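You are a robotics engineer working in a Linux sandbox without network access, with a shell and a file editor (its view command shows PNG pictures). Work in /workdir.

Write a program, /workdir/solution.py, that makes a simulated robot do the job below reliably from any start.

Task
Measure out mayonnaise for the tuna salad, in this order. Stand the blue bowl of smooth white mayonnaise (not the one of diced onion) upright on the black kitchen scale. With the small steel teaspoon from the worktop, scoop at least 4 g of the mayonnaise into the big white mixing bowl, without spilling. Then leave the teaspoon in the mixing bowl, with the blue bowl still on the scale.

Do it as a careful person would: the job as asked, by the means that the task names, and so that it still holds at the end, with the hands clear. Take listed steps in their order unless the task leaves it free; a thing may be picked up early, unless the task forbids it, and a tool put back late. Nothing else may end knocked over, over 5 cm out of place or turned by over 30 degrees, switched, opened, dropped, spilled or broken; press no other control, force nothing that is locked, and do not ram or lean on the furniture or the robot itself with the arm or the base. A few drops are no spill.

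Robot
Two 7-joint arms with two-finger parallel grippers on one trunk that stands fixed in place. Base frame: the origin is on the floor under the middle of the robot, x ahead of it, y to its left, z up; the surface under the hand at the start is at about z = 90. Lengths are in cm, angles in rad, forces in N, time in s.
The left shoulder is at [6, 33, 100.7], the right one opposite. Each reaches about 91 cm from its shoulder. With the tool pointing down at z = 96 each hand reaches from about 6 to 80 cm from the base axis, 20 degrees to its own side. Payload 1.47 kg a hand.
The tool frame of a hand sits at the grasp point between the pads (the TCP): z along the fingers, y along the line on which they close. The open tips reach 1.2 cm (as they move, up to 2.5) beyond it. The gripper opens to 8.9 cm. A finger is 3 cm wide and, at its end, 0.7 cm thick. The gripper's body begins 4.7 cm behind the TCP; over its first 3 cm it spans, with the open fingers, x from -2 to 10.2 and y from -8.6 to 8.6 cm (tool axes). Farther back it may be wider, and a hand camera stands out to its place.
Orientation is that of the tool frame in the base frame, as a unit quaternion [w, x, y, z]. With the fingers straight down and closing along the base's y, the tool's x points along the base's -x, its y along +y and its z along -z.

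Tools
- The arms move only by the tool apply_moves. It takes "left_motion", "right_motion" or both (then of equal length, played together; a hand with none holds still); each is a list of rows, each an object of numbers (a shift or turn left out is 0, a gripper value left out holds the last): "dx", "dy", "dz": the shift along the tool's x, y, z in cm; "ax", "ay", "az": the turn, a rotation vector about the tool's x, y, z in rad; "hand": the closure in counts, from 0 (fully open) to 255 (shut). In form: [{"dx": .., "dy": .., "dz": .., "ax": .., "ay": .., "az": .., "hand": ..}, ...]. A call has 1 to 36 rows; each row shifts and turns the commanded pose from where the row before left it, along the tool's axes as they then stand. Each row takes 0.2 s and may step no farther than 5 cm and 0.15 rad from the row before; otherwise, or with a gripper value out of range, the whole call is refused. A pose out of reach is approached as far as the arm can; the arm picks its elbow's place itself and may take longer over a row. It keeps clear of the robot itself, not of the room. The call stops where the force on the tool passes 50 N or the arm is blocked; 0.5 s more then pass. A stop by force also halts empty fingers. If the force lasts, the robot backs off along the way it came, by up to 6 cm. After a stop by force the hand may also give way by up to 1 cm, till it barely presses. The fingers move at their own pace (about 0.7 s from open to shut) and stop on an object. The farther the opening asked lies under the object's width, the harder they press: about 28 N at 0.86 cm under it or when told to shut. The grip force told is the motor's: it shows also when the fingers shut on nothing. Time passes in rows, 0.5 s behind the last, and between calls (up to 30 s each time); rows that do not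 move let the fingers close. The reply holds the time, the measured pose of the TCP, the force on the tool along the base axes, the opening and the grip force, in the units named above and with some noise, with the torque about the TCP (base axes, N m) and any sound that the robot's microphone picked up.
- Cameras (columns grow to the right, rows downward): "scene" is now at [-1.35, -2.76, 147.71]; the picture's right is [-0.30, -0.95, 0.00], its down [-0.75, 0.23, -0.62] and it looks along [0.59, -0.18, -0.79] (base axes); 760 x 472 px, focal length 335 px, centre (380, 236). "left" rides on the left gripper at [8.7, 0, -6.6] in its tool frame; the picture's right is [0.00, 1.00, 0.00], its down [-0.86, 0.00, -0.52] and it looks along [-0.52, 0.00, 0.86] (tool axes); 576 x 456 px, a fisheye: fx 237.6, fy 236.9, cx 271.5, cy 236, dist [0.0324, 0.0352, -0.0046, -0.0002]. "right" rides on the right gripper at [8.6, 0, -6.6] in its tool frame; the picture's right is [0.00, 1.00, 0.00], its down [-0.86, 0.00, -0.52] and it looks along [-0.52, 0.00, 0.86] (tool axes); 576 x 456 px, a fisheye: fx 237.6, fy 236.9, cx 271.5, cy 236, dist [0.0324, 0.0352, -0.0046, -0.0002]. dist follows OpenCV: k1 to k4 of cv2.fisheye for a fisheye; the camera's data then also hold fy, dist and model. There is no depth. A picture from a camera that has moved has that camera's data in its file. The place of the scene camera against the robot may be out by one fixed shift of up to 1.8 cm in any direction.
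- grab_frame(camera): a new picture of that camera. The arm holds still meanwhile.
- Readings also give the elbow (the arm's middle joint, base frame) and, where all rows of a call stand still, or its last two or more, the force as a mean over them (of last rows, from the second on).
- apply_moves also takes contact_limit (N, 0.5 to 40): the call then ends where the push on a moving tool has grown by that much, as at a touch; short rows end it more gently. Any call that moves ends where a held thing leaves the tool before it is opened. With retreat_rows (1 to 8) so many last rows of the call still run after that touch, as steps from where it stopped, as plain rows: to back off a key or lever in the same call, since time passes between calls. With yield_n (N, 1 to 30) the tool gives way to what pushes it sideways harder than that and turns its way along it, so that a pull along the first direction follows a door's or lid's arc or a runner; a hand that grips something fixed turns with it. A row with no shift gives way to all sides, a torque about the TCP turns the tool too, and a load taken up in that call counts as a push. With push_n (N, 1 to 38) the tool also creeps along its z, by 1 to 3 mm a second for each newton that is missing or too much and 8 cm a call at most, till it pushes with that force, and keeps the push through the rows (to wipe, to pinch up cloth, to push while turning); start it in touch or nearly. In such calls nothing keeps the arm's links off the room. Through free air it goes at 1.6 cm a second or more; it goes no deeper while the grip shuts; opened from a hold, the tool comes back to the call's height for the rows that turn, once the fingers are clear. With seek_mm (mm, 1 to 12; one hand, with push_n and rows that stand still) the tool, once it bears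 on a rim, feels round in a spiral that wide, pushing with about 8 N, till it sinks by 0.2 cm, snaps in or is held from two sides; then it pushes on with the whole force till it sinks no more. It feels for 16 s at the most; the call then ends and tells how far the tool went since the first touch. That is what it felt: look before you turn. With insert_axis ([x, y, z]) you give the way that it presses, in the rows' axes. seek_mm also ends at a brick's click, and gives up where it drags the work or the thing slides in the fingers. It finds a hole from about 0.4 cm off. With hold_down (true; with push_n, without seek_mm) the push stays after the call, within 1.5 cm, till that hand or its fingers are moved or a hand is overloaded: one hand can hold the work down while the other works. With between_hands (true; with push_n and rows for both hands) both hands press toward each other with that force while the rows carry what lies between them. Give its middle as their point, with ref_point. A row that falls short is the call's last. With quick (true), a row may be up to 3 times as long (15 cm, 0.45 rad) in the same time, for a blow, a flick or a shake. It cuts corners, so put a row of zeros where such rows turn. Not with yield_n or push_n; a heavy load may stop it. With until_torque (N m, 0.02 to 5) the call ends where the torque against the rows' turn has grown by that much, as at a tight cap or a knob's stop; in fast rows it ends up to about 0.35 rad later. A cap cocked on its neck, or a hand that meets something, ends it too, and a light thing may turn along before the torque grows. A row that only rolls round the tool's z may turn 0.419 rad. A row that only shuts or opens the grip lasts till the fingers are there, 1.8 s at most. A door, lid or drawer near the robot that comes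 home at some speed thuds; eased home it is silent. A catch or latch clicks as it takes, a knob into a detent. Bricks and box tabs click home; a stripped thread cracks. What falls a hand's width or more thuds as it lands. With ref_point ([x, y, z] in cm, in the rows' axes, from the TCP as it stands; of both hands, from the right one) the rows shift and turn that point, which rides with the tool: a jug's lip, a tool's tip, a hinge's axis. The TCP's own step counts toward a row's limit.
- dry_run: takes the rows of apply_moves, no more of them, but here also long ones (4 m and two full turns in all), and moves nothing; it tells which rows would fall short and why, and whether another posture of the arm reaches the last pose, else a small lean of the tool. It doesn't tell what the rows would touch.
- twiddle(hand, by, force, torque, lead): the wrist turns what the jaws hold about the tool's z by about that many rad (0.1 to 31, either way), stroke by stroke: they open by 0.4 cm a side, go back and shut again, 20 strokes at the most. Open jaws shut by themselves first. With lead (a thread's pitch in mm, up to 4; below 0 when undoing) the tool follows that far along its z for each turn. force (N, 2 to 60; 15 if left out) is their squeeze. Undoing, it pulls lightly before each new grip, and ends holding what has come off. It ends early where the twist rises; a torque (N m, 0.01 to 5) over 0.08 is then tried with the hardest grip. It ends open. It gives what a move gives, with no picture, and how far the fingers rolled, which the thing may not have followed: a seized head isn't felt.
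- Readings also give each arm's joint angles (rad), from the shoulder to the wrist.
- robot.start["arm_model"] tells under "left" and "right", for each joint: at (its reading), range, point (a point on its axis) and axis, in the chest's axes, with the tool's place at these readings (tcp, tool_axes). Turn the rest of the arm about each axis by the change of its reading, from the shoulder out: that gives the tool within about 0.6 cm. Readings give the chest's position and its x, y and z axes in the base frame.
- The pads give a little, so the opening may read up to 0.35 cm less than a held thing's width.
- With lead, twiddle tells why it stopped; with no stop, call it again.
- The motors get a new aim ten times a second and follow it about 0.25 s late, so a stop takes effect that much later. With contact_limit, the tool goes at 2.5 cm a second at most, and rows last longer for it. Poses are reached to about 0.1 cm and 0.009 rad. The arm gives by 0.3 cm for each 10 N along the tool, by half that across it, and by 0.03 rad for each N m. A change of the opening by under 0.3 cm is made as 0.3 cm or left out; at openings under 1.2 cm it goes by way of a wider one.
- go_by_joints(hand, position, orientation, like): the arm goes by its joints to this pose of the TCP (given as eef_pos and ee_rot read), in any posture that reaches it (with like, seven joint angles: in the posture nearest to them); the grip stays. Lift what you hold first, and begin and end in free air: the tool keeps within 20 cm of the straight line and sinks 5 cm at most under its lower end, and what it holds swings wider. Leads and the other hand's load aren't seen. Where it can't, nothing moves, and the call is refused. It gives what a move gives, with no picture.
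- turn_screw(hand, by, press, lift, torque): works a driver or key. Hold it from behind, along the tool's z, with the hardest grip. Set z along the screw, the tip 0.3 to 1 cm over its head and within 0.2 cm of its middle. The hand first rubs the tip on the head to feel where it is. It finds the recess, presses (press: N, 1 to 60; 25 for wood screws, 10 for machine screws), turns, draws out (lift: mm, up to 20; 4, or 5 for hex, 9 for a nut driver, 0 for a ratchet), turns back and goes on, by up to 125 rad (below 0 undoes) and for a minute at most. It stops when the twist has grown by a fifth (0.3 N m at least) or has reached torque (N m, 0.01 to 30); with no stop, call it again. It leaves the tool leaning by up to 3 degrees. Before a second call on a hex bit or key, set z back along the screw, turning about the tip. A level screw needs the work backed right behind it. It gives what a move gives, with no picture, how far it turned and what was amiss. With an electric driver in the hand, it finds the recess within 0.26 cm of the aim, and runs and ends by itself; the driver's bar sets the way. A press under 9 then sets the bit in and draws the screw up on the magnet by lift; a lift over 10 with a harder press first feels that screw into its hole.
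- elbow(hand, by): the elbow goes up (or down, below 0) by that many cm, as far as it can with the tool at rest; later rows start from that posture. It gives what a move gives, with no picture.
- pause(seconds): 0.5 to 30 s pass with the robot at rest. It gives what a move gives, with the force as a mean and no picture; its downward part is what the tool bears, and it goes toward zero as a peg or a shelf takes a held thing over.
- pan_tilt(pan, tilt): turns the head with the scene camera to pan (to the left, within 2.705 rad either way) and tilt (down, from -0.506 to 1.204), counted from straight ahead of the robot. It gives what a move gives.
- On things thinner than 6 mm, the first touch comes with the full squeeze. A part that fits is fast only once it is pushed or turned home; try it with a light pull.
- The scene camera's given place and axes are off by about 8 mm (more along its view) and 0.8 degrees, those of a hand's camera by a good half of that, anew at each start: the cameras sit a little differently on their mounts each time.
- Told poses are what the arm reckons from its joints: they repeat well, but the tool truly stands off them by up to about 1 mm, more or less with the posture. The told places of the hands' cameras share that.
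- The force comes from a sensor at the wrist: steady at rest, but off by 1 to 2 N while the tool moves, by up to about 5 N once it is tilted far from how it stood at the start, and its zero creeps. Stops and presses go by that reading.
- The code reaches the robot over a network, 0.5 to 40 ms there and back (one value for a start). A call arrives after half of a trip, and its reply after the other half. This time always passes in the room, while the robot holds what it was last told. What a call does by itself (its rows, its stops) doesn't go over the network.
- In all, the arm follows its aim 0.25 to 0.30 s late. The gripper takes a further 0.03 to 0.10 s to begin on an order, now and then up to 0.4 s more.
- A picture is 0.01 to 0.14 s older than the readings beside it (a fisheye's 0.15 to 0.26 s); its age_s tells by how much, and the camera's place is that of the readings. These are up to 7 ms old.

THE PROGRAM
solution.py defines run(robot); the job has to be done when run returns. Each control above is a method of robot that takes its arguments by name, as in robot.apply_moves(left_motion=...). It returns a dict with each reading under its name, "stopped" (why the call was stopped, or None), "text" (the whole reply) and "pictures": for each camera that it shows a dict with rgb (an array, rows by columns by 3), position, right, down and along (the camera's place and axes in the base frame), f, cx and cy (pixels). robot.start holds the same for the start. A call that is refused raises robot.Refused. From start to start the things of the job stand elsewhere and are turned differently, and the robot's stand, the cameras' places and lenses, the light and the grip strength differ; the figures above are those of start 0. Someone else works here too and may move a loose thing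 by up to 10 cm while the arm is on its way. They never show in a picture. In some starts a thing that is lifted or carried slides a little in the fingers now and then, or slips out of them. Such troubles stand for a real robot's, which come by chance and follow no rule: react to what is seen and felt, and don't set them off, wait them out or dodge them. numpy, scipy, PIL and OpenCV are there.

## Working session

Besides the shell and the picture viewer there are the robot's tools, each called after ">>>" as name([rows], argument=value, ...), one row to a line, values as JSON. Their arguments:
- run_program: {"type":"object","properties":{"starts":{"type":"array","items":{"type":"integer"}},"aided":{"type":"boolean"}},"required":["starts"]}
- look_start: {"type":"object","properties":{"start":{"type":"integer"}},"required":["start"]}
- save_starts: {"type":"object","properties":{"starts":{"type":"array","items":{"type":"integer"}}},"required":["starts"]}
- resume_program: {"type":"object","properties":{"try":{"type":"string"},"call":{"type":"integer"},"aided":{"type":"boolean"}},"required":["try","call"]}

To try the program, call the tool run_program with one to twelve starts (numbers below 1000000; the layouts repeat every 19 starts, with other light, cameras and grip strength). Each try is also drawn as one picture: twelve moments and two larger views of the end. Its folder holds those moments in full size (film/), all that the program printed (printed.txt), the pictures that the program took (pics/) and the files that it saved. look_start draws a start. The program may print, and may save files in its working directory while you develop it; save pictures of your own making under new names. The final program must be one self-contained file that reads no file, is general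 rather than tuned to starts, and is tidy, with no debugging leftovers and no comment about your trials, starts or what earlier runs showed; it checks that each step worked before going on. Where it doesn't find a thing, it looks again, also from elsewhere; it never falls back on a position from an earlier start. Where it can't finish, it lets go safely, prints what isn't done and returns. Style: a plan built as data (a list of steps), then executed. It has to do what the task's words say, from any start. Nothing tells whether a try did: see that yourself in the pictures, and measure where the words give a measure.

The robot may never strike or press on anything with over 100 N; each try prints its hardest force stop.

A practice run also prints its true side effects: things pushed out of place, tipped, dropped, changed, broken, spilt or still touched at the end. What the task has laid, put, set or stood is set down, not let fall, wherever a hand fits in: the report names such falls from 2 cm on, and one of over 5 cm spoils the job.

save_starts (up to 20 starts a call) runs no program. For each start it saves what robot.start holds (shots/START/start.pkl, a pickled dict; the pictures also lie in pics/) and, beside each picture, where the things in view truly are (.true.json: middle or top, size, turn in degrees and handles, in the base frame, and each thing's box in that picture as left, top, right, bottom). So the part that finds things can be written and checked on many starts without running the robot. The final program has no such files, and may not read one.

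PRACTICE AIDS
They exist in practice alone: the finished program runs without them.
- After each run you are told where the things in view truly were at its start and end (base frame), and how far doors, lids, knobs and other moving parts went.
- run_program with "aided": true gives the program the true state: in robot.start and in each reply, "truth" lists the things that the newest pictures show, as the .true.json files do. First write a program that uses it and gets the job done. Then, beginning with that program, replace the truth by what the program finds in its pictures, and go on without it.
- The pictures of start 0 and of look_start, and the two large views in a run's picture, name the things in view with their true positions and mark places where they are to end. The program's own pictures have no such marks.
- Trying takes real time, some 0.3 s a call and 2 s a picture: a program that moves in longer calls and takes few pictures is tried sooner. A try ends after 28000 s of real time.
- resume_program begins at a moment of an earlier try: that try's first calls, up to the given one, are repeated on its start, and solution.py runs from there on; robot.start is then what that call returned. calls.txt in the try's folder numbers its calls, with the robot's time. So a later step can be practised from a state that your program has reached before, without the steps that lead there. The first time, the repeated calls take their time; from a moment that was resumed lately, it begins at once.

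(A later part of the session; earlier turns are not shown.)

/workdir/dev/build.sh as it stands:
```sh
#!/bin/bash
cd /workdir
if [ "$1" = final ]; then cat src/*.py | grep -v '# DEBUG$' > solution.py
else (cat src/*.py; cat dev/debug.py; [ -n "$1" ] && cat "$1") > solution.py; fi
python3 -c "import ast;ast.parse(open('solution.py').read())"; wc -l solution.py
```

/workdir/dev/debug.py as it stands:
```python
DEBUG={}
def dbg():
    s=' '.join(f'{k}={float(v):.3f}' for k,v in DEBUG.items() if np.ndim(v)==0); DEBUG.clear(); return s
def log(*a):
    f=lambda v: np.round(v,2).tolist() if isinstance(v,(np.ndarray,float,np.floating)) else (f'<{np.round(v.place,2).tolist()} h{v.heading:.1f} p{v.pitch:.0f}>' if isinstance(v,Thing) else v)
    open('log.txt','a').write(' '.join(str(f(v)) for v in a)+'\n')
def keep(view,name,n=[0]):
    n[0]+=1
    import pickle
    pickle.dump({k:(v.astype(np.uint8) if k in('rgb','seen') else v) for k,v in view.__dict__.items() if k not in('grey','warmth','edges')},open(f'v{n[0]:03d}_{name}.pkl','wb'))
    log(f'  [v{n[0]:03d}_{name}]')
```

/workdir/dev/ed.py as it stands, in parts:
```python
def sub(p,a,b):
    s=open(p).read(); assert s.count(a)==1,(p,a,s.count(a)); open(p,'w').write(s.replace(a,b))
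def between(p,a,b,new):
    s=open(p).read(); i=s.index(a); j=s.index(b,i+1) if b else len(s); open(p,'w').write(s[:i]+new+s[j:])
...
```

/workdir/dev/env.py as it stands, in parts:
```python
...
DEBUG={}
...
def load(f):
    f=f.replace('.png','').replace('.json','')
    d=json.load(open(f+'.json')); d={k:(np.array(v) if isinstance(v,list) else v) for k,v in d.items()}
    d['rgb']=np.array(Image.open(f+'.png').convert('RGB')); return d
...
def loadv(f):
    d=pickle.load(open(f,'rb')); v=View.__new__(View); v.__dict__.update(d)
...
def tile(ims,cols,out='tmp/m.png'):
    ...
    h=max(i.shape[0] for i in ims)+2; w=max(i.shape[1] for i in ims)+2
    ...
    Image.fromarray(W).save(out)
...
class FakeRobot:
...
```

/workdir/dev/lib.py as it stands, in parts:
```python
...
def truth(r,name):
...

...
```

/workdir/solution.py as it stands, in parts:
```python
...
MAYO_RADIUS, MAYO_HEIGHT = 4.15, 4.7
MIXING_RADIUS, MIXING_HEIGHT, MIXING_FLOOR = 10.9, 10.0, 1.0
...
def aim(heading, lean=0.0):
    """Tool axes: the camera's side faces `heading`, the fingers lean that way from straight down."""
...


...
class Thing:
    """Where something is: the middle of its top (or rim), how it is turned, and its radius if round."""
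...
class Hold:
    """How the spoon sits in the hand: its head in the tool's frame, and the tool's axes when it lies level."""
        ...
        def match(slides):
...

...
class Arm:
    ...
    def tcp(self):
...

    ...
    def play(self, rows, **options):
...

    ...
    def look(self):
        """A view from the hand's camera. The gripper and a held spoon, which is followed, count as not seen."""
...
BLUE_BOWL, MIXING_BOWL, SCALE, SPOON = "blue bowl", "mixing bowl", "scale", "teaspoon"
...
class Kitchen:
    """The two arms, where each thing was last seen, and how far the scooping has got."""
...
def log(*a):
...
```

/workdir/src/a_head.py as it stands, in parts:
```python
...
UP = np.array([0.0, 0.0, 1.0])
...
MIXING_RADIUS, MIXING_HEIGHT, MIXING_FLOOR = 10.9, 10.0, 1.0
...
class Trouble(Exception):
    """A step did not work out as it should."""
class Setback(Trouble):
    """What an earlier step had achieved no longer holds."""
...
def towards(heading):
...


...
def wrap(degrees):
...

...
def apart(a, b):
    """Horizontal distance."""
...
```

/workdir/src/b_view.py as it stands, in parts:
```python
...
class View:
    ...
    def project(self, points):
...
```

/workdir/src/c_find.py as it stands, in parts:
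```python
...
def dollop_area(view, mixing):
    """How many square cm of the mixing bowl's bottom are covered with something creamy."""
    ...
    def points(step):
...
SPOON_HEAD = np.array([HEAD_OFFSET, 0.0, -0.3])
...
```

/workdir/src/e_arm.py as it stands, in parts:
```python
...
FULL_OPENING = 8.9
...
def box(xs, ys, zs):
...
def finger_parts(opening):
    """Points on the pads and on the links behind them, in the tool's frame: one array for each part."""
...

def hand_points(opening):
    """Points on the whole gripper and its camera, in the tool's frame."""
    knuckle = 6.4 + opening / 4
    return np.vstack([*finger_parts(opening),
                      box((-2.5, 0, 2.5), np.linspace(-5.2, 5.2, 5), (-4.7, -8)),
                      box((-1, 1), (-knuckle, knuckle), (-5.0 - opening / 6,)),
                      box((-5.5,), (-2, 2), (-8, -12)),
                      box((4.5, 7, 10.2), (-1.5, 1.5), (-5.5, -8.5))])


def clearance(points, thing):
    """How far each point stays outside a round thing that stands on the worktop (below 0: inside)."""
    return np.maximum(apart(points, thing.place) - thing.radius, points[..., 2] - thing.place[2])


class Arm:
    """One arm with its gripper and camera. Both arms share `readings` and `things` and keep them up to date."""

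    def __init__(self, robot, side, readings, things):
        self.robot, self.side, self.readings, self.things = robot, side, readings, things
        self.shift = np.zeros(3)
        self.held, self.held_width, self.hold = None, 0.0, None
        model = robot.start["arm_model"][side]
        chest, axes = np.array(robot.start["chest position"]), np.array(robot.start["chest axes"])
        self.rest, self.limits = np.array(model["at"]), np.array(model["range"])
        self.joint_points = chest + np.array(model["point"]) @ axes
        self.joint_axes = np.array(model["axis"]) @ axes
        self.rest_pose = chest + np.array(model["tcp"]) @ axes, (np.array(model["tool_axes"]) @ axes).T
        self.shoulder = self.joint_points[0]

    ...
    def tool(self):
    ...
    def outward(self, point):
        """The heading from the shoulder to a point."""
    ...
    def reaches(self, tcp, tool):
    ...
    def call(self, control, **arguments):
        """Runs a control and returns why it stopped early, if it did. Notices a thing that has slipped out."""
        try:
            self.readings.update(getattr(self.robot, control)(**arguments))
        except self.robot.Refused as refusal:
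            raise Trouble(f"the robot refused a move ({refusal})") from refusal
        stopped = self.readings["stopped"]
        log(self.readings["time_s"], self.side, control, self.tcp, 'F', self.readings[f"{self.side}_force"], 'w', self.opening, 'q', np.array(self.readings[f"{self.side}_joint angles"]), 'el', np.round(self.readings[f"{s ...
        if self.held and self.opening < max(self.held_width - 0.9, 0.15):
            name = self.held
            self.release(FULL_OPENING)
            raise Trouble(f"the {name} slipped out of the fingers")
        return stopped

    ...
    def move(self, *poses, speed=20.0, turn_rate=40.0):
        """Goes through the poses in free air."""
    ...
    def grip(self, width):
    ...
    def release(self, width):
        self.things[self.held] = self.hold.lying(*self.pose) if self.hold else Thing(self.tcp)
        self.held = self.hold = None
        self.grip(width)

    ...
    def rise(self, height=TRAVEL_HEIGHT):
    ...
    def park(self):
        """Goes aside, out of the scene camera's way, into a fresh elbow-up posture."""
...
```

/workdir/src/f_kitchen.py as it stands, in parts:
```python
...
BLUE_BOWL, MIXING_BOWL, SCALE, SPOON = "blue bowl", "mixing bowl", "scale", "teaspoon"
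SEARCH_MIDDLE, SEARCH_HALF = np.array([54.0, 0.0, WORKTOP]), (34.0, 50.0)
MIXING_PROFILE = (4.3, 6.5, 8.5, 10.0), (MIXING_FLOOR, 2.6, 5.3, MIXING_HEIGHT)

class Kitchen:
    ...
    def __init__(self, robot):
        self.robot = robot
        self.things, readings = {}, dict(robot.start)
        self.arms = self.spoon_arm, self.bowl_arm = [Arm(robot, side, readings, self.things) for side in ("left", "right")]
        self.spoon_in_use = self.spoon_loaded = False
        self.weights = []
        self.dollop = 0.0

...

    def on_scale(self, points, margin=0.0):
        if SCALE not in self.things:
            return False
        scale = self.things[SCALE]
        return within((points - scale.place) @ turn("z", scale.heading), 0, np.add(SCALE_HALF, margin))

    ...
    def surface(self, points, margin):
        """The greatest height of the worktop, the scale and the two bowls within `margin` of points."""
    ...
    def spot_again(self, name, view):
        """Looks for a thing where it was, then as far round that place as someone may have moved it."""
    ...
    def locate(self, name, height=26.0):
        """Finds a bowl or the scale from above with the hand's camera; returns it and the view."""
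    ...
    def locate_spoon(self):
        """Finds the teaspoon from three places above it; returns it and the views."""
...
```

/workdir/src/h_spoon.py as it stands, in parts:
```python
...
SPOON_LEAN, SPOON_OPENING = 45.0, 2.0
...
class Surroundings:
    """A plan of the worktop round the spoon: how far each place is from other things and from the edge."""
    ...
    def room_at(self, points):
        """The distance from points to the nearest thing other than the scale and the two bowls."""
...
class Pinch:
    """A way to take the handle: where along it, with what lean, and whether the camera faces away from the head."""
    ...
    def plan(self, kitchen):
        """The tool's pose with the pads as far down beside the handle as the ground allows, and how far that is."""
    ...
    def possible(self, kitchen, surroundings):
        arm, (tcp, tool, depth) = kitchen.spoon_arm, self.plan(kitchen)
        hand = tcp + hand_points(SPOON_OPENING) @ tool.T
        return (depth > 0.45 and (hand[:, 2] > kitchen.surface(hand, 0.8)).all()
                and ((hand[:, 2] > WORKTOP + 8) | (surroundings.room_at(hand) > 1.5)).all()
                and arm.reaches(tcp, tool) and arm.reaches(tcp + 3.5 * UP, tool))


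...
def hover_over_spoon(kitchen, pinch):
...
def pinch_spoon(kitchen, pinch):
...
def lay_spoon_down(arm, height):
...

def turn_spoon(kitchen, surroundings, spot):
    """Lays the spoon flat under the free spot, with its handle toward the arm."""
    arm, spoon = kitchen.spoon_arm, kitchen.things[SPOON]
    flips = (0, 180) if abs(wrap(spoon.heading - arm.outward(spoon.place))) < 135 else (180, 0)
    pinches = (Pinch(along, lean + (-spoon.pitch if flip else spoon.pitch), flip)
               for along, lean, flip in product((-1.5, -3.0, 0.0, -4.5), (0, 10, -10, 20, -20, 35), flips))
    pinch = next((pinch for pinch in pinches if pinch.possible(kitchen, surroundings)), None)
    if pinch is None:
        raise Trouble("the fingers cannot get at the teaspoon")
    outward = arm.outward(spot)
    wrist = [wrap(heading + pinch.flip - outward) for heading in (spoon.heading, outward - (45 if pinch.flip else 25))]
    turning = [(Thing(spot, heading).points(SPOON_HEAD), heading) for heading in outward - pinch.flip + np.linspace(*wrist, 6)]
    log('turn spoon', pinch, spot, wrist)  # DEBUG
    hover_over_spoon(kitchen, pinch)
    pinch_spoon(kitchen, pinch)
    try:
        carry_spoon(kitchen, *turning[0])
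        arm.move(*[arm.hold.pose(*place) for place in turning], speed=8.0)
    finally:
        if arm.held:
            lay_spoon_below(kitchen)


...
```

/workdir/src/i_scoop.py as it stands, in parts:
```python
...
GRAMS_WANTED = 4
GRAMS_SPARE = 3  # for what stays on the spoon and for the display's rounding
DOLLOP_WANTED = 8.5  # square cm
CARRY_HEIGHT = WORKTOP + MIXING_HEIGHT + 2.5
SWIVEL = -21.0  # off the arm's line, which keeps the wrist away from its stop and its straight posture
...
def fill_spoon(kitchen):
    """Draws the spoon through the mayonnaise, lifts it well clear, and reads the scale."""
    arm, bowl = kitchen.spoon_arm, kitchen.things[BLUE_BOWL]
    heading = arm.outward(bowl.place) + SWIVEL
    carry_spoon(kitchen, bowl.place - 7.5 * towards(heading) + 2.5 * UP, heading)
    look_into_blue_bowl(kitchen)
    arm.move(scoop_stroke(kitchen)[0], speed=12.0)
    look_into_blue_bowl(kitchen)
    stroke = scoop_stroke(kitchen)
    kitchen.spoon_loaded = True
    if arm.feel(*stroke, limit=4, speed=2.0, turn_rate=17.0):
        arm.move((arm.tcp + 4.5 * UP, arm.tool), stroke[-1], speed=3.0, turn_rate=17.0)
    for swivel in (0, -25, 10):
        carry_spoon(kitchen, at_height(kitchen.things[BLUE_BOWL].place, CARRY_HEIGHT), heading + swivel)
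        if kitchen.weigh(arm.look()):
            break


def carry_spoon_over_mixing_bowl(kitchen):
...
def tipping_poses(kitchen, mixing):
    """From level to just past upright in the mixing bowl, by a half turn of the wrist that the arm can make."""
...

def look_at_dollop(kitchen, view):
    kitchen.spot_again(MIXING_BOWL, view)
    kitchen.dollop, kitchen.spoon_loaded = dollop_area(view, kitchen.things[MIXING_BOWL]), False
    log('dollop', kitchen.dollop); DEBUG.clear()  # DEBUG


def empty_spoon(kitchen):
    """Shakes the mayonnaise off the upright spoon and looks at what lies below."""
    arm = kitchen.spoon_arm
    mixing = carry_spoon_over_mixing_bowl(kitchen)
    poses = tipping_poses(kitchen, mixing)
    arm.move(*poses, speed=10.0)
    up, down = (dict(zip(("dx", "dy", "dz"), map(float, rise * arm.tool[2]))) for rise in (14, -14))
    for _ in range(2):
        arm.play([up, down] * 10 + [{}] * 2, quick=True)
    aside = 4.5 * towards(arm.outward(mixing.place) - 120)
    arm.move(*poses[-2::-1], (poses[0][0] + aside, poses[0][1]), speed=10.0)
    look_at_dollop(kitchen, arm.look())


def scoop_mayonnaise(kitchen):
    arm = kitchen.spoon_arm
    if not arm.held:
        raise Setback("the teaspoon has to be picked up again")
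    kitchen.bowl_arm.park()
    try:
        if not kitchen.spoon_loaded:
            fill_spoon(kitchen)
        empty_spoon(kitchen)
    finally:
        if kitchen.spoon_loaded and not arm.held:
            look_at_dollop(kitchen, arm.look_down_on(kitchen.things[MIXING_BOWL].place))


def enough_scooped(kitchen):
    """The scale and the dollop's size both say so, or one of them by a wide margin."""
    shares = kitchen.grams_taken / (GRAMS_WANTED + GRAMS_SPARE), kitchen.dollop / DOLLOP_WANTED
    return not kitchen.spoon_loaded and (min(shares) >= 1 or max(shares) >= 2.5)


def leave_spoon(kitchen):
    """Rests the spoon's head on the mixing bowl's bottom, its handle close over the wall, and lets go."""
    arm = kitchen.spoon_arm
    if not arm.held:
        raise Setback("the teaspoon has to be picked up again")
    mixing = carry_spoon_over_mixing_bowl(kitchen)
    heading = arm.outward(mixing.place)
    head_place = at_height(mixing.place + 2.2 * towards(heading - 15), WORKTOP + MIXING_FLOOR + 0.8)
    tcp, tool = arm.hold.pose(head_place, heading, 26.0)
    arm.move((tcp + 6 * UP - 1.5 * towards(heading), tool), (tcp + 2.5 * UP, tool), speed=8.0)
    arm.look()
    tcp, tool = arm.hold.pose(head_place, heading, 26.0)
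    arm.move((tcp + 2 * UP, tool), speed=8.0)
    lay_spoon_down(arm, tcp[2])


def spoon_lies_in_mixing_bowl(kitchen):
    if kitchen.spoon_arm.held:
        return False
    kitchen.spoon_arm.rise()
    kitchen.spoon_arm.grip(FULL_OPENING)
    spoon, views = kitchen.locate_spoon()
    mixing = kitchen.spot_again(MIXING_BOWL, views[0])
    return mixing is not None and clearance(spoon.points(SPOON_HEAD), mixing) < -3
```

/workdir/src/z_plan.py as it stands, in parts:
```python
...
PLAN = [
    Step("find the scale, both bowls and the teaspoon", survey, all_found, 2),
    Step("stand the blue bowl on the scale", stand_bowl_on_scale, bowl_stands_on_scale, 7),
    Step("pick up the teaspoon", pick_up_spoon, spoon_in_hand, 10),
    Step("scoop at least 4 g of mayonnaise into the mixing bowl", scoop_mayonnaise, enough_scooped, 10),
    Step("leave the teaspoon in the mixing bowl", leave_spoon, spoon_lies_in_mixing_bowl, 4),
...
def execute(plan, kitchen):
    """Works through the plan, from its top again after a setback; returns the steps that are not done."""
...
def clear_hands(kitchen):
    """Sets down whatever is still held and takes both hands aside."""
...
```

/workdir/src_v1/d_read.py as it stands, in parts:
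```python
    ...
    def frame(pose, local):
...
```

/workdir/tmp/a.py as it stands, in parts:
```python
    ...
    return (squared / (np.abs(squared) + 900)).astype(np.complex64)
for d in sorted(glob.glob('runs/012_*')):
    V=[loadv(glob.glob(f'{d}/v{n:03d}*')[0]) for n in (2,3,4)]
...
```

View /workdir/tmp/m.png

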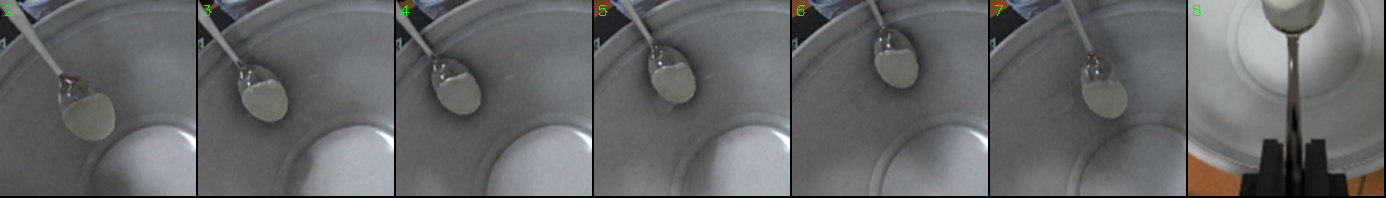

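```bash
cd /workdir
grep -n -E ' (10[0-9]|11[0-9])\.[0-9] s' runs/018_start17/calls.txt | tr '\n' ';'; grep calib runs/018_start17/log.txt runs/018_start8/log.txt; cat dev/env.py | head -40; ls shots/17 shots/8
```

```text
71:71 102.4 s apply_moves;72:72 104.0 s apply_moves;73:73 105.0 s pause;74:74 105.0 s grab_frame;75:75 109.0 s apply_moves;76:76 110.0 s pause;77:77 110.0 s grab_frame;78:78 110.2 s dry_run;79:79 116.3 s apply_moves;runs/018_start17/log.txt:calib left [-0.24, 0.05, 0.71] 3.78
runs/018_start17/log.txt:calib right [-0.04, -0.51, 0.68] 3.47
runs/018_start8/log.txt:calib left [0.09, -0.3, -0.31] 3.18
runs/018_start8/log.txt:calib right [-0.1, 0.93, 0.78] 2.13
import glob,pickle,json,time,sys,os
DEBUG={}
for f in sorted(glob.glob('/workdir/src/*.py')): exec(compile(open(f).read(),f,'exec'))
from PIL import Image
def load(f):
    f=f.replace('.png','').replace('.json','')
    d=json.load(open(f+'.json')); d={k:(np.array(v) if isinstance(v,list) else v) for k,v in d.items()}
    d['rgb']=np.array(Image.open(f+'.png').convert('RGB')); return d
def dbg(): 
    s=' '.join(f'{k}={float(v):.3f}' for k,v in DEBUG.items() if np.ndim(v)==0); DEBUG.clear(); return s
def shift_of(start,h):
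    s=pickle.load(open(f'/workdir/shots/{start}/start.pkl','rb'))
    q=s[h+'_ee_rot']; R=Rotation.from_quat([*q[1:],q[0]]).as_matrix()
    return camera_shift(s['pictures'][h],np.array(s[h+'_eef_pos']),R,s[h+'_gripper_width'])[0]
def truths(d):
    T={}
    for c in ('scene','left','right'):
        for o in json.load(open(f'{d}/pics/000_{c}.true.json'))['things']: T[o['name']]=o
    return T
def loadv(f):
    d=pickle.load(open(f,'rb')); v=View.__new__(View); v.__dict__.update(d)
    v.rgb=v.rgb.astype(np.float32); v.seen=v.seen.astype(np.float32); v.grey=v.rgb.mean(axis=2); v.warmth=(v.rgb[...,0]-v.rgb[...,2])/(3*v.grey+20); return v
def log(*a): print(*[np.round(v,2).tolist() if isinstance(v,(np.ndarray,float)) else v for v in a])
def keep(*a): pass
def tile(ims,cols,out='tmp/m.png'):
    ims=[np.clip(i,0,255).astype(np.uint8) for i in ims]; ims=[np.dstack([i]*3) if i.ndim==2 else i for i in ims]
    h=max(i.shape[0] for i in ims)+2; w=max(i.shape[1] for i in ims)+2
    W=np.zeros((h*((len(ims)+cols-1)//cols),w*cols,3),np.uint8)
    for k,i in enumerate(ims): W[(k//cols)*h:(k//cols)*h+i.shape[0],(k%cols)*w:(k%cols)*w+i.shape[1]]=i
    Image.fromarray(W).save(out)
def remask(v):
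    v.seen[:]=1; rows, columns = np.indices(v.grey.shape)
    v.seen[np.hypot(columns - v.centre[0], rows - v.centre[1]) > 1.17 * v.focal[0]] = 0
    for part in finger_parts(v.opening)+linkage_parts(v.opening): v.hide(v.tcp+part@v.tool.T)
    v.seen[int(v.project(v.tcp + v.tool @ PALM_EDGE)[1]):] = 0
    return v
class FakeRobot:
    class Refused(Exception): pass
    def __init__(s,start): s.start=pickle.load(open(f'/workdir/shots/{start}/start.pkl','rb'))
def fake_arm(side,start=11):
shots/17:
pics
start.pkl

shots/8:
pics
start.pkl
```

```bash
cd /workdir && cat > dev/mk.py <<'E'
# mk.py RUN t script [more files] : builds solution.py = debug build + setup(robot) restoring the state of RUN at time t + script
import sys,re,pickle,subprocess,json
run,t=sys.argv[1],float(sys.argv[2]); st=int(run.split('start')[1])
s=pickle.load(open(f'/workdir/shots/{st}/start.pkl','rb'))
model={k:s[k] for k in('arm_model','chest position','chest axes')}
things={};shift={};hold=None;weights=[]
for l in open(f'/workdir/runs/{run}/log.txt'):
    m=re.match(r'([\d.]+) (left|right) ',l)
    if m and float(m[1])>t+0.01: break
    if m:=re.match(r'(?:spot (.*?)|find spoon|refit) <(\[.*?\]) h(\S+) p(\S+)>',l): things[m[1] or 'teaspoon']=(json.loads(m[2]),float(m[3]),float(m[4]))
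    if m:=re.match(r'calib (\w+) (\[.*?\])',l): shift[m[1]]=json.loads(m[2])
    if m:=re.match(r'   hold .* (\[.*?\]) (\S+)$',l): hold=(json.loads(m[1]),float(m[2]))
    if m:=re.match(r'weight (\d+)',l): weights.append(int(m[1]))
src=f'''
def setup(robot):
    for k,v in {model!r}.items(): robot.start.setdefault(k,v)
    kitchen = Kitchen(robot); arm = kitchen.spoon_arm
    for n,(p,h,pi) in {things!r}.items(): kitchen.things[n]=Thing(np.array(p),h,pi,radius={{MIXING_BOWL:MIXING_RADIUS,BLUE_BOWL:MAYO_RADIUS}}.get(n,0))
    for a in kitchen.arms: a.shift=np.array({shift!r}[a.side])
    kitchen.weights={weights!r}; hold={hold!r}
    if hold: kitchen.spoon_in_use=True
    if hold and 0.3<arm.opening<1.3: arm.held=SPOON; arm.held_width=arm.opening; arm.hold=Hold(np.array(hold[0]),aim(0,hold[1]))
    return kitchen,arm
'''+''.join(open(f).read() for f in sys.argv[3:])
open('/workdir/tmp/x.py','w').write(src); subprocess.run(['/workdir/dev/build.sh','tmp/x.py'])
print([l.strip() for l in open(f'/workdir/runs/{run}/calls.txt') if re.match(r'\d+ [\d.]+ s',l) and abs(float(l.split()[1])-t)<0.06])
E
cat > tmp/r.py <<'E'
def shake(arm,vec,n):
    u, d = (dict(zip(("dx", "dy", "dz"), map(float, s * np.asarray(vec) @ arm.tool))) for s in (1, -1))
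    arm.play([u, d] * n + [{}] * 2, quick=True); z=arm.tcp[2]; arm.look(); print(vec[2],n,'z',z,arm.tcp[2],'w',arm.opening,arm.readings['left_grip_force'],arm.hold.head.round(2),round(arm.hold.lean,1))
def run(robot):
    kitchen,arm=setup(robot); arm.look(); print(arm.hold.head.round(2),arm.hold.lean)
    for a,n in ((5,8),(8,4),(8,4),(8,8),(11,4),(11,4),(11,8),(14,2),(14,2),(14,4),(14,8)): shake(arm,(0,0,a),n)
E
python3 dev/mk.py 018_start17 116.3 tmp/r.py
```

```text
1563 solution.py
['79 116.3 s apply_moves']
```

>>> resume_program(try="018_start17", call=79)

```text
start 17: the program ran to its end; ended at 165 s after 35 calls; force stops 0; side effects: teaspoon is still touched; picture: runs/023_start17/film.png
truly, at the start (base frame, cm): mayonnaise bowl middle [79.4, -13.5, 92.3], turned -90.0 degrees; kitchen scale pan top [55.8, -4.0, 91.8], turned -90.0 degrees; teaspoon middle [52.1, 20.7, 90.7], turned -66.0 degrees; mixing bowl middle [49.1, -35.4, 95.0], turned -95.0 degrees; kitchen scale tare button middle [45.4, -9.5, 91.9], slid to -0.0 (shut 0.0, open 0.2); kitchen scale middle [54.0, -4.0, 90.9], turned -90.0 degrees
truly, at the end (base frame, cm): mayonnaise bowl middle [55.2, -4.0, 94.1], turned -90.0 degrees; teaspoon middle [48.8, -31.3, 106.4], turned -80.0 degrees; mixing bowl middle [49.1, -35.4, 95.0], turned -95.0 degrees; kitchen scale tare button middle [45.4, -9.5, 91.9], slid to -0.0 (shut 0.0, open 0.2); kitchen scale middle [54.0, -4.0, 90.9], turned -90.0 degrees; steel cup middle [75.9, -25.9, 91.6], turned -90.0 degrees; anchovy fillet middle [70.1, -7.5, 91.3], turned -97.0 degrees; anchovy fillet middle [71.5, -9.0, 91.2], turned -91.0 degrees; anchovy fillet middle [73.6, -9.8, 90.9], turned -93.0 degrees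; anchovy fillet middle [73.4, -9.4, 91.4], turned -90.0 degrees; anchovy dish middle [72.9, -8.5, 91.1], turned -90.0 degrees; anchovy fillet middle [72.9, -9.1, 91.2], turned -93.0 degrees; anchovy fillet middle [72.4, -7.4, 91.4], turned -90.0 degrees; anchovy fillet middle [73.3, -8.1, 91.3], turned -88.0 degrees; anchovy fillet middle [73.4, -7.1, 91.1], turned -90.0 degrees; mint bowl middle [81.3, -21.3, 92.0], turned -90.0 degrees
truly, parts that move: kitchen scale tare button slides from 0 (shut) to 2 (open) mm: -0 at the start, -0 to -0 on the way, -0 at the end; top left unit drawer slides from 0 (shut) to 475 (open) mm: 0 at the start, 0 to 0 on the way, 0 at the end
[ 2.71 -0.3   9.26] 60.070794881470334
5 8 z 107.07 106.97 w 0.81 21.1 [ 2.94 -0.    9.08] 58.1
8 4 z 106.95 106.95 w 0.81 20.9 [2.86 0.11 8.73] 56.1
8 4 z 106.96 106.89 w 0.81 20.8 [2.88 0.07 8.73] 54.9
8 8 z 106.95 106.88 w 0.76 20.9 [2.72 0.1  8.47] 55.5
11 4 z 107.76 106.94 w 0.76 21.3 [2.88 0.11 8.08] 52.3
11 4 z 107.76 106.91 w 0.76 21.0 [2.84 0.11 8.11] 52.3
11 8 z 107.79 106.93 w 0.71 20.8 [2.69 0.12 7.92] 51.5
14 2 z 107.95 106.91 w 0.71 21.0 [2.59 0.12 7.75] 50.9
14 2 z 107.98 106.95 w 0.69 21.2 [2.37 0.14 6.95] 47.7
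14 4 z 107.92 106.93 w 0.69 20.8 [2.28 0.14 6.64] 46.3
14 8 z 107.88 106.92 w 0.6 20.6 [1.84 0.08 6.11] 45.7
```

```bash
cd /workdir && python3 - <<'E'
exec(open('dev/env.py').read())
ims=[]
for f in sorted(glob.glob('runs/023_start17/v*_left.pkl')):
    v=loadv(f); im=cv2.resize(v.rgb[120:340,240:305].astype(np.uint8),None,fx=1.7,fy=1.7,interpolation=cv2.INTER_CUBIC); im=np.clip(im*1.5,0,255).astype(np.uint8); cv2.putText(im,f[-12:-9],(3,12),0,0.4,(0,255,0),1); ims.append(im)
tile(ims,12)
E
```

```text
(no output)
```

View /workdir/tmp/m.png

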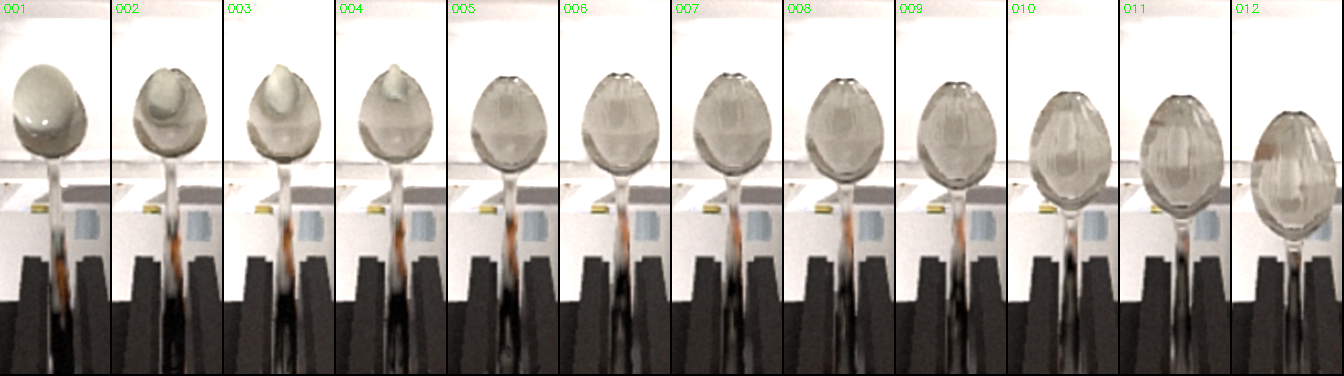

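```bash
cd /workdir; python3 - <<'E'
exec(open('dev/env.py').read())
import re
ims=[]
for d in sorted(glob.glob('runs/018_*'))+sorted(glob.glob('runs/012_*')):
    last=None
    for l in open(d+'/log.txt'):
        if l.startswith('  [v'): last=l.strip()[1:-1]
        if l.startswith('dollop'):
            v=loadv(f'{d}/{last}.pkl'); im=v.rgb.copy(); im[...,0]+=(1-v.seen)*18
            im=cv2.resize(np.clip(im[95:245,165:335],0,255).astype(np.uint8),None,fx=1.15,fy=1.15,interpolation=cv2.INTER_CUBIC); cv2.putText(im,d[6:].replace('start','')+' '+l.split()[1],(3,12),0,0.45,(0,128,0),1); ims.append(im)
tile(ims,7)
E
```

```text
(no output)
```

View /workdir/tmp/m.png

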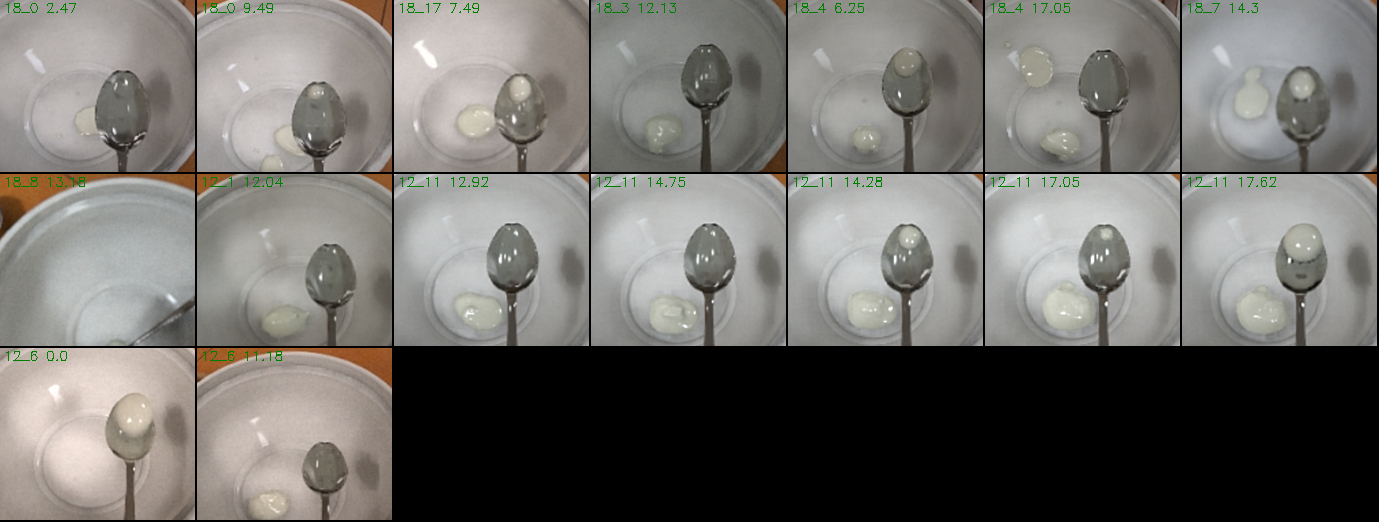

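```bash
cd /workdir && cp -r src src_v3 && python3 - <<'EOF'
exec(open('dev/ed.py').read())
# arms: remember a fall
sub(E,'''        self.held, self.held_width, self.hold = None, 0.0, None
        model''','''        self.held, self.held_width, self.hold = None, 0.0, None
        self.last_fell = False
        model''')
sub(E,'''            self.release(FULL_OPENING)
            raise''','''            self.release(FULL_OPENING)
            self.last_fell = True
            raise''')
sub(E,'''        self.held = self.hold = None
        self.grip(width)''','''        self.held, self.hold, self.last_fell = None, None, False
        self.grip(width)''')
sub(E,'''        self.last_fell = False
        model''','''        model''')
sub(E,'''            self.last_fell = True
''','''            self.fallen.add(name)
''')
sub(E,'''        self.held, self.hold, self.last_fell = None, None, False
''','''        self.fallen.discard(self.held)
        self.held = self.hold = None
''')
sub(E,'''Both arms share `readings` and `things` and keep them up to date."""

    def __init__(self, robot, side, readings, things):
        self.robot, self.side, self.readings, self.things = robot, side, readings, things''','''Both arms share `readings`, `things` and `fallen`, and update them."""

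    def __init__(self, robot, side, readings, things, fallen):
        self.robot, self.side, self.readings, self.things, self.fallen = robot, side, readings, things, fallen''')
sub(F,'''        self.things, readings = {}, dict(robot.start)
        self.arms = self.spoon_arm, self.bowl_arm = [Arm(robot, side, readings, self.things) for side in ("left", "right")]
        self.spoon_in_use = self.spoon_loaded = False
        self.weights = []
''','''        self.things, self.fallen, readings = {}, set(), dict(robot.start)
        self.arms = [Arm(robot, side, readings, self.things, self.fallen) for side in ("left", "right")]
        self.spoon_arm, self.bowl_arm = self.arms
        self.spoon_in_use = False
        self.weights, self.shakes_left = [], []
''')
sub(F,'''    def on_scale(''','''    def choose_spoon_arm(self):
        """Gives the teaspoon to the arm that is nearer to it and takes the other one aside."""
        self.spoon_arm, self.bowl_arm = sorted(self.arms, key=lambda arm: apart(arm.shoulder, self.things[SPOON].place))
        self.bowl_arm.park()
        self.spoon_arm.rise()
        self.spoon_arm.grip(FULL_OPENING)
        return self.spoon_arm

    def on_scale(''')
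sub(H,'''def turn_spoon(kitchen, surroundings, spot):
    """Lays the spoon flat under the free spot, with its handle toward the arm."""
    arm, spoon = kitchen.spoon_arm, kitchen.things[SPOON]
    flips = (0, 180) if abs(wrap(spoon.heading - arm.outward(spoon.place))) < 135 else (180, 0)
    pinches = (Pinch(along, lean + (-spoon.pitch if flip else spoon.pitch), flip)
               for along, lean, flip in product((-1.5, -3.0, 0.0, -4.5), (0, 10, -10, 20, -20, 35), flips))
    pinch = next((pinch for pinch in pinches if pinch.possible(kitchen, surroundings)), None)
    if pinch is None:
        raise Trouble("the fingers cannot get at the teaspoon")
    outward''','''def steep_pinch(kitchen, surroundings):
    """A way to take the spoon from above, as near to its middle as can be."""
    arm, spoon = kitchen.spoon_arm, kitchen.things[SPOON]
    flips = (0, 180) if abs(wrap(spoon.heading - arm.outward(spoon.place))) < 135 else (180, 0)
    for along, lean, flip in product((-1.5, -3.0, 0.0, -4.5), (0, 10, -10, 20, -20, 35), flips):
        pinch = Pinch(along, lean + (-spoon.pitch if flip else spoon.pitch), flip)
        if pinch.possible(kitchen, surroundings):
            return pinch
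    raise Trouble("the fingers cannot get at the teaspoon")


def turn_spoon(kitchen, surroundings, spot):
    """Lays the spoon flat under the free spot, with its handle toward the arm."""
    arm, spoon, pinch = kitchen.spoon_arm, kitchen.things[SPOON], steep_pinch(kitchen, surroundings)
    outward''')
sub(H,'''    arm = kitchen.spoon_arm
    kitchen.bowl_arm.park()
    arm.grip(FULL_OPENING)
    spoon, views''','''    arm = kitchen.choose_spoon_arm()
    spoon, views''')
sub(I,'DOLLOP_WANTED = 8.5  # square cm\n','DOLLOP_PER_GRAM = 1.0  # square cm of the mixing bowl that a gram covers at least\nSHAKES = (6.0, 9.0, 12.0)  # strokes in cm, gentlest first: hard ones work the spoon loose\n')
sub(I,'    kitchen.spoon_loaded = True\n','    kitchen.shakes_left = list(SHAKES)\n')
between(I,'def look_at_dollop','def leave_spoon','''def look_at_dollop(kitchen, view):
    """Measures what lies in the mixing bowl; the spoon counts as empty once that fits what the scale has lost."""
    kitchen.spot_again(MIXING_BOWL, view)
    kitchen.dollop = dollop_area(view, kitchen.things[MIXING_BOWL])
    log('dollop', kitchen.dollop); DEBUG.clear()  # DEBUG
    if kitchen.dollop >= DOLLOP_PER_GRAM * (kitchen.grams_taken - 1):
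        kitchen.shakes_left = []


def empty_spoon(kitchen):
    """Shakes the mayonnaise off the upright spoon and looks at what lies below."""
    arm = kitchen.spoon_arm
    mixing = carry_spoon_over_mixing_bowl(kitchen)
    poses = tipping_poses(kitchen, mixing)
    arm.move(*poses, speed=10.0)
    stroke = kitchen.shakes_left.pop(0)
    log('shake', stroke)  # DEBUG
    up, down = (dict(zip(("dx", "dy", "dz"), map(float, rise * arm.tool[2]))) for rise in (stroke, -stroke))
    arm.play([up, down] * 12 + [{}] * 2, quick=True)
    aside = 6.5 * towards(arm.outward(mixing.place) + SWIVEL - 90)
    arm.move(*poses[-2::-1], (poses[0][0] + aside, poses[0][1]), speed=10.0)
    look_at_dollop(kitchen, arm.look())


def scoop_mayonnaise(kitchen):
    arm = kitchen.spoon_arm
    if not arm.held:
        raise Setback("the teaspoon has to be picked up again")
    kitchen.bowl_arm.park()
    try:
        if not kitchen.shakes_left:
            fill_spoon(kitchen)
        empty_spoon(kitchen)
    finally:
        if not arm.held:
            arm.park()
            look_at_dollop(kitchen, kitchen.locate(MIXING_BOWL)[1])
            kitchen.shakes_left = []


def enough_scooped(kitchen):
    """The scale and the dollop's size both say so, or one of them by a wide margin."""
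    shares = np.array([kitchen.grams_taken, kitchen.dollop / DOLLOP_PER_GRAM]) / (GRAMS_WANTED + GRAMS_SPARE)
    return shares.min() >= 1 or (shares.max() >= 2.5 and not kitchen.shakes_left)


def lay_fallen_spoon_anew(kitchen):
    """Takes up a spoon that has slipped into the mixing bowl and sets it down there by hand."""
    arm = kitchen.choose_spoon_arm()
    _, views = kitchen.locate_spoon()
    if not spoon_seen_in_mixing_bowl(kitchen, views[0]):
        raise Setback("the teaspoon has to be picked up again")
    pinch = steep_pinch(kitchen, Surroundings(kitchen, views))
    hover_over_spoon(kitchen, pinch)
    pinch_spoon(kitchen, pinch)
    height = arm.tcp[2]
    arm.move((arm.tcp + 4 * UP, arm.tool), (arm.tcp + UP, arm.tool), speed=4.0)
    lay_spoon_down(arm, height)


def leave_spoon''')
sub(I,'''    if not arm.held:
        raise Setback("the teaspoon has to be picked up again")
    mixing = carry''','''    if not arm.held:
        lay_fallen_spoon_anew(kitchen)
        return
    mixing = carry''')
s=open(I).read(); s=s[:s.index('def spoon_lies_in_mixing_bowl')]+'''def spoon_seen_in_mixing_bowl(kitchen, view):
    mixing = kitchen.spot_again(MIXING_BOWL, view)
    return mixing is not None and clearance(kitchen.things[SPOON].points(SPOON_HEAD), mixing) < -3


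def spoon_lies_in_mixing_bowl(kitchen):
    if kitchen.spoon_arm.held or SPOON in kitchen.fallen:
        return False
    kitchen.choose_spoon_arm()
    return spoon_seen_in_mixing_bowl(kitchen, kitchen.locate_spoon()[1][0])


'''
open(I,'w').write(s)
EOF
grep -n "def leave_spoon" src/i_scoop.py; cat dev/ed.py; tail -3 dev/env.py
```

```text
135:def leave_spoondef leave_spoon(kitchen):
def sub(p,a,b):
    s=open(p).read(); assert s.count(a)==1,(p,a,s.count(a)); open(p,'w').write(s.replace(a,b))
def between(p,a,b,new):
    s=open(p).read(); i=s.index(a); j=s.index(b,i+1) if b else len(s); open(p,'w').write(s[:i]+new+s[j:])
A,B,C,D,E,F,G,H,I,Z=['/workdir/src/'+n+'.py' for n in 'a_head b_view c_find d_read e_arm f_kitchen g_bowl h_spoon i_scoop z_plan'.split()]
    def __init__(s,start): s.start=pickle.load(open(f'/workdir/shots/{start}/start.pkl','rb'))
def fake_arm(side,start=11):
    r=FakeRobot(start); return Arm(r,side,dict(r.start),{})
```

```bash
cd /workdir && sed -i 's/def leave_spoondef leave_spoon/def leave_spoon/' src/i_scoop.py; sed -i 's/dict(r.start),{})/dict(r.start),{},set())/' dev/env.py
cat > tmp/r.py <<'E'
def run(robot):
    kitchen,arm=setup(robot); kitchen.fallen.add(SPOON); kitchen.things[SPOON]=Thing(arm.tcp); kitchen.dollop=13
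    print(execute(PLAN[4:],kitchen)); clear_hands(kitchen)
E
python3 dev/mk.py 018_start8 159.5 tmp/r.py
```

```text
1598 solution.py
['106 159.5 s apply_moves']
```

>>> resume_program(try="018_start8", call=106, aided=true)

```text
start 8: the program ran to its end; ended at 225 s after 56 calls; force stops 0; side effects: teaspoon was dropped, not set down; picture: runs/024_start8/film.png
truly, at the start (base frame, cm): mayonnaise bowl middle [69.4, 1.5, 92.3], turned -90.0 degrees; kitchen scale pan top [45.8, 11.0, 91.8], turned -90.0 degrees; teaspoon middle [41.8, 28.8, 90.7], turned 115.0 degrees; mixing bowl middle [46.0, -13.0, 95.0], turned -90.0 degrees; kitchen scale tare button middle [35.4, 5.5, 91.9], slid to -0.0 (shut 0.0, open 0.2); kitchen scale middle [44.0, 11.0, 90.9], turned -90.0 degrees; steel cup middle [65.9, -10.9, 91.6], turned -90.0 degrees; anchovy fillet middle [61.5, 5.9, 91.2], turned -91.0 degrees; gherkin piece middle [62.9, 14.1, 92.9], turned -108.0 degrees; anchovy fillet middle [63.6, 5.2, 90.9], turned -93.0 degrees; anchovy fillet middle [62.9, 5.9, 91.2], turned -93.0 degrees; anchovy fillet middle [63.4, 5.6, 91.4], turned -90.0 degrees; anchovy dish middle [62.9, 6.5, 91.1], turned -90.0 degrees; anchovy fillet middle [62.4, 7.6, 91.4], turned -90.0 degrees; anchovy fillet middle [63.3, 6.8, 91.3], turned -88.0 degrees; gherkin piece middle [64.7, 16.2, 93.0], turned 23.0 degrees
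truly, at the end (base frame, cm): mayonnaise bowl middle [45.6, 11.3, 94.1], turned -90.0 degrees; kitchen scale pan top [45.8, 11.0, 91.8], turned -90.0 degrees; teaspoon middle [44.9, -14.2, 92.5], turned 76.0 degrees; mixing bowl middle [46.0, -13.0, 95.0], turned -90.0 degrees
truly, parts that move: kitchen scale tare button slides from 0 (shut) to 2 (open) mm: -0 at the start, -0 to -0 on the way, -0 at the end
While trying to leave the teaspoon in the mixing bowl: the fingers cannot get at the teaspoon.
While trying to leave the teaspoon in the mixing bowl: the fingers cannot get at the teaspoon.
While trying to leave the teaspoon in the mixing bowl: the fingers cannot get at the teaspoon.
While trying to leave the teaspoon in the mixing bowl: the fingers cannot get at the teaspoon.
[Step(goal='leave the teaspoon in the mixing bowl', action=<function leave_spoon at 0x7fa082bf8860>, check=<function spoon_lies_in_mixing_bowl at 0x7fa082bf89a0>, attempts=4), Step(goal='have the blue bowl still on the scale', action=<function stand_bowl_on_scale at 0x7fa0834bb420>, check=<function bowl_stands_on_scale at 0x7fa0834bb380>, attempts=3)]
```

```bash
cd /workdir && grep 'find spoon' runs/024_start8/log.txt | cut -c1-100; cat > dev/t7.py <<'E'
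exec(open('dev/env.py').read())
k=Kitchen(FakeRobot(8)); k.spoon_arm,k.bowl_arm=k.arms[::-1]
k.things.update({MIXING_BOWL:Thing(np.array([46,-13,100.]),radius=10.9),BLUE_BOWL:Thing(np.array([45.6,11.3,96.5]),radius=4.15),SCALE:Thing(np.array([44,11,91.8])),SPOON:Thing(np.array([44.9,-14.2,92.55]),76,-11)})
views=[loadv(f) for f in sorted(glob.glob('runs/024_start8/v*.pkl'))[-3:]]
print([t for t in views[0].truth if t['name']=='teaspoon'] if isinstance(views[0].truth,list) else [t for t in views[0].truth['things'] if t['name']=='teaspoon'])
S=Surroundings(k,views); arm=k.spoon_arm; spoon=k.things[SPOON]
for along,lean in product((-1.5,-3,0),(0,10,20,35)):
    p=Pinch(along,lean+spoon.pitch,0); tcp,tool,depth=p.plan(k); hand=tcp+hand_points(SPOON_OPENING)@tool.T; c=hand[:,2]-k.surface(hand,0.8)
    print(along,lean,round(depth,2),round(c.min(),2),hand_points(SPOON_OPENING)[c.argmin()].round(1),((hand[:,2]>98)|(S.room_at(hand)>1.5)).all(),arm.reaches(tcp,tool))
v=views[0]; c=v.project(spoon.place); tile([cv2.resize(cv2.getRectSubPix(v.rgb.astype(np.uint8),(200,160),(float(c[0]),float(c[1]))),None,fx=2,fy=2)],1)
E
python3 dev/t7.py
```

```text
find spoon <[45.46, -14.65, 89.59] h82.1 p14> like=0.382 next=0.077 rank=1.000 pitch=14.281 z=89.590
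find spoon <[44.94, -14.39, 91.56] h76.4 p-9> like=0.502 next=0.082 rank=0.000 pitch=-8.887 z=91.558
find spoon <[44.92, -14.46, 91.7] h76.5 p-9> like=0.508 next=0.078 rank=0.000 pitch=-9.446 z=91.703
find spoon <[44.91, -14.56, 91.55] h76.9 p-6> like=0.495 next=0.125 rank=0.000 pitch=-6.311 z=91.552
find spoon <[44.97, -14.29, 91.71] h76.5 p-11> like=0.492 next=0.135 rank=0.000 pitch=-11.348 z=91.7
[{'name': 'teaspoon', 'centre': [44.9, -14.2, 92.5], 'size': [14.0, 2.9, 1.4], 'yaw': 76.0, 'tilt': 171, 'foot_top_z': [90.7, 94.4], 'handles': [[44.4, -16.0, 92.9]]}]
-1.5 0 0.79 -0.46 [-1.5 -1.7  2.5] True True
-1.5 10 0.2 -0.46 [-1.5 -1.7  2.5] True True
-1.5 20 1.1 0.86 [-1.5 -1.7  2.5] True True
-1.5 35 1.1 -1.08 [-2.5 -5.2 -4.7] True True
-3 0 -1.01 -0.46 [-1.5 -1.7  2.5] True True
-3 10 -1.6 -0.55 [-1.5 -1.7  2.5] True True
-3 20 1.1 -0.06 [-1.  -6.9 -5.3] True True
-3 35 1.1 -1.7 [-2.5 -5.2 -4.7] True True
0 0 1.1 -1.32 [10.2 -1.5 -5.5] True True
0 10 1.1 -0.08 [-1.5 -1.7  2.5] True True
0 20 1.1 0.95 [-1.5 -1.   2.5] True True
0 35 1.1 -0.12 [-5.5 -2.  -8. ] True True
```

View /workdir/tmp/m.png

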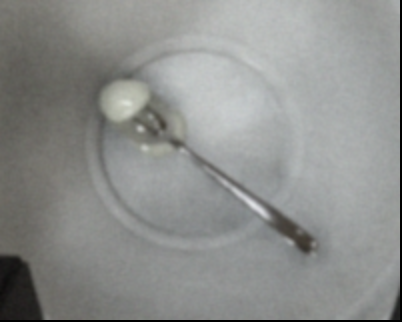

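```bash
cd /workdir; python3 - <<'EOF'
exec(open('dev/ed.py').read())
sub(F,'(4.3, 6.5, 8.5, 10.0), (MIXING_FLOOR, 2.6, 5.3, MIXING_HEIGHT)','(4.6, 6.8, 8.3, 9.3, 10.0), (MIXING_FLOOR, 2.6, 4.2, 6.6, MIXING_HEIGHT)')
sub(E,'''def hand_points(opening):
    """Points on the whole gripper and its camera, in the tool's frame."""
    knuckle = 6.4 + opening / 4
    return np.vstack([*finger_parts(opening),
                      box((-2.5, 0, 2.5)''','''def body_points(opening):
    """Points on the gripper behind its fingers and on its camera, in the tool's frame."""
    knuckle = 6.4 + opening / 4
    return np.vstack([box((-2.5, 0, 2.5)''')
sub(E,'''def clearance(''','''def hand_points(opening):
    return np.vstack([*finger_parts(opening), body_points(opening)])


def clearance(''')
sub(H,'''        hand = tcp + hand_points(SPOON_OPENING) @ tool.T
        return (depth > 0.45 and (hand[:, 2] > kitchen.surface(hand, 0.8)).all()''','''        hand, body = (tcp + points(SPOON_OPENING) @ tool.T for points in (hand_points, body_points))
        return (depth > 0.45 and (body[:, 2] > kitchen.surface(body, 0.8)).all()''')
EOF
python3 dev/mk.py 018_start8 159.5 tmp/r.py
```

```text
1601 solution.py
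['106 159.5 s apply_moves']
```

>>> resume_program(try="018_start8", call=106, aided=true)

```text
start 8: the program ran to its end; ended at 227 s after 50 calls; force stops 0; side effects: teaspoon was dropped, not set down; picture: runs/025_start8/film.png
truly, at the start (base frame, cm): mayonnaise bowl middle [69.4, 1.5, 92.3], turned -90.0 degrees; kitchen scale pan top [45.8, 11.0, 91.8], turned -90.0 degrees; teaspoon middle [41.8, 28.8, 90.7], turned 115.0 degrees; mixing bowl middle [46.0, -13.0, 95.0], turned -90.0 degrees; kitchen scale tare button middle [35.4, 5.5, 91.9], slid to -0.0 (shut 0.0, open 0.2); kitchen scale middle [44.0, 11.0, 90.9], turned -90.0 degrees; steel cup middle [65.9, -10.9, 91.6], turned -90.0 degrees; anchovy fillet middle [61.5, 5.9, 91.2], turned -91.0 degrees; gherkin piece middle [62.9, 14.1, 92.9], turned -108.0 degrees; anchovy fillet middle [63.6, 5.2, 90.9], turned -93.0 degrees; anchovy fillet middle [62.9, 5.9, 91.2], turned -93.0 degrees; anchovy fillet middle [63.4, 5.6, 91.4], turned -90.0 degrees; anchovy dish middle [62.9, 6.5, 91.1], turned -90.0 degrees; anchovy fillet middle [62.4, 7.6, 91.4], turned -90.0 degrees; anchovy fillet middle [63.3, 6.8, 91.3], turned -88.0 degrees; gherkin piece middle [64.7, 16.2, 93.0], turned 23.0 degrees
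truly, at the end (base frame, cm): mayonnaise bowl middle [45.6, 11.3, 94.1], turned -90.0 degrees; kitchen scale pan top [45.8, 11.0, 91.8], turned -90.0 degrees; teaspoon middle [45.1, -14.2, 92.5], turned 76.0 degrees; mixing bowl middle [46.0, -13.0, 95.0], turned -90.0 degrees
truly, parts that move: kitchen scale tare button slides from 0 (shut) to 2 (open) mm: -0 at the start, -0 to -0 on the way, -0 at the end
[]
```

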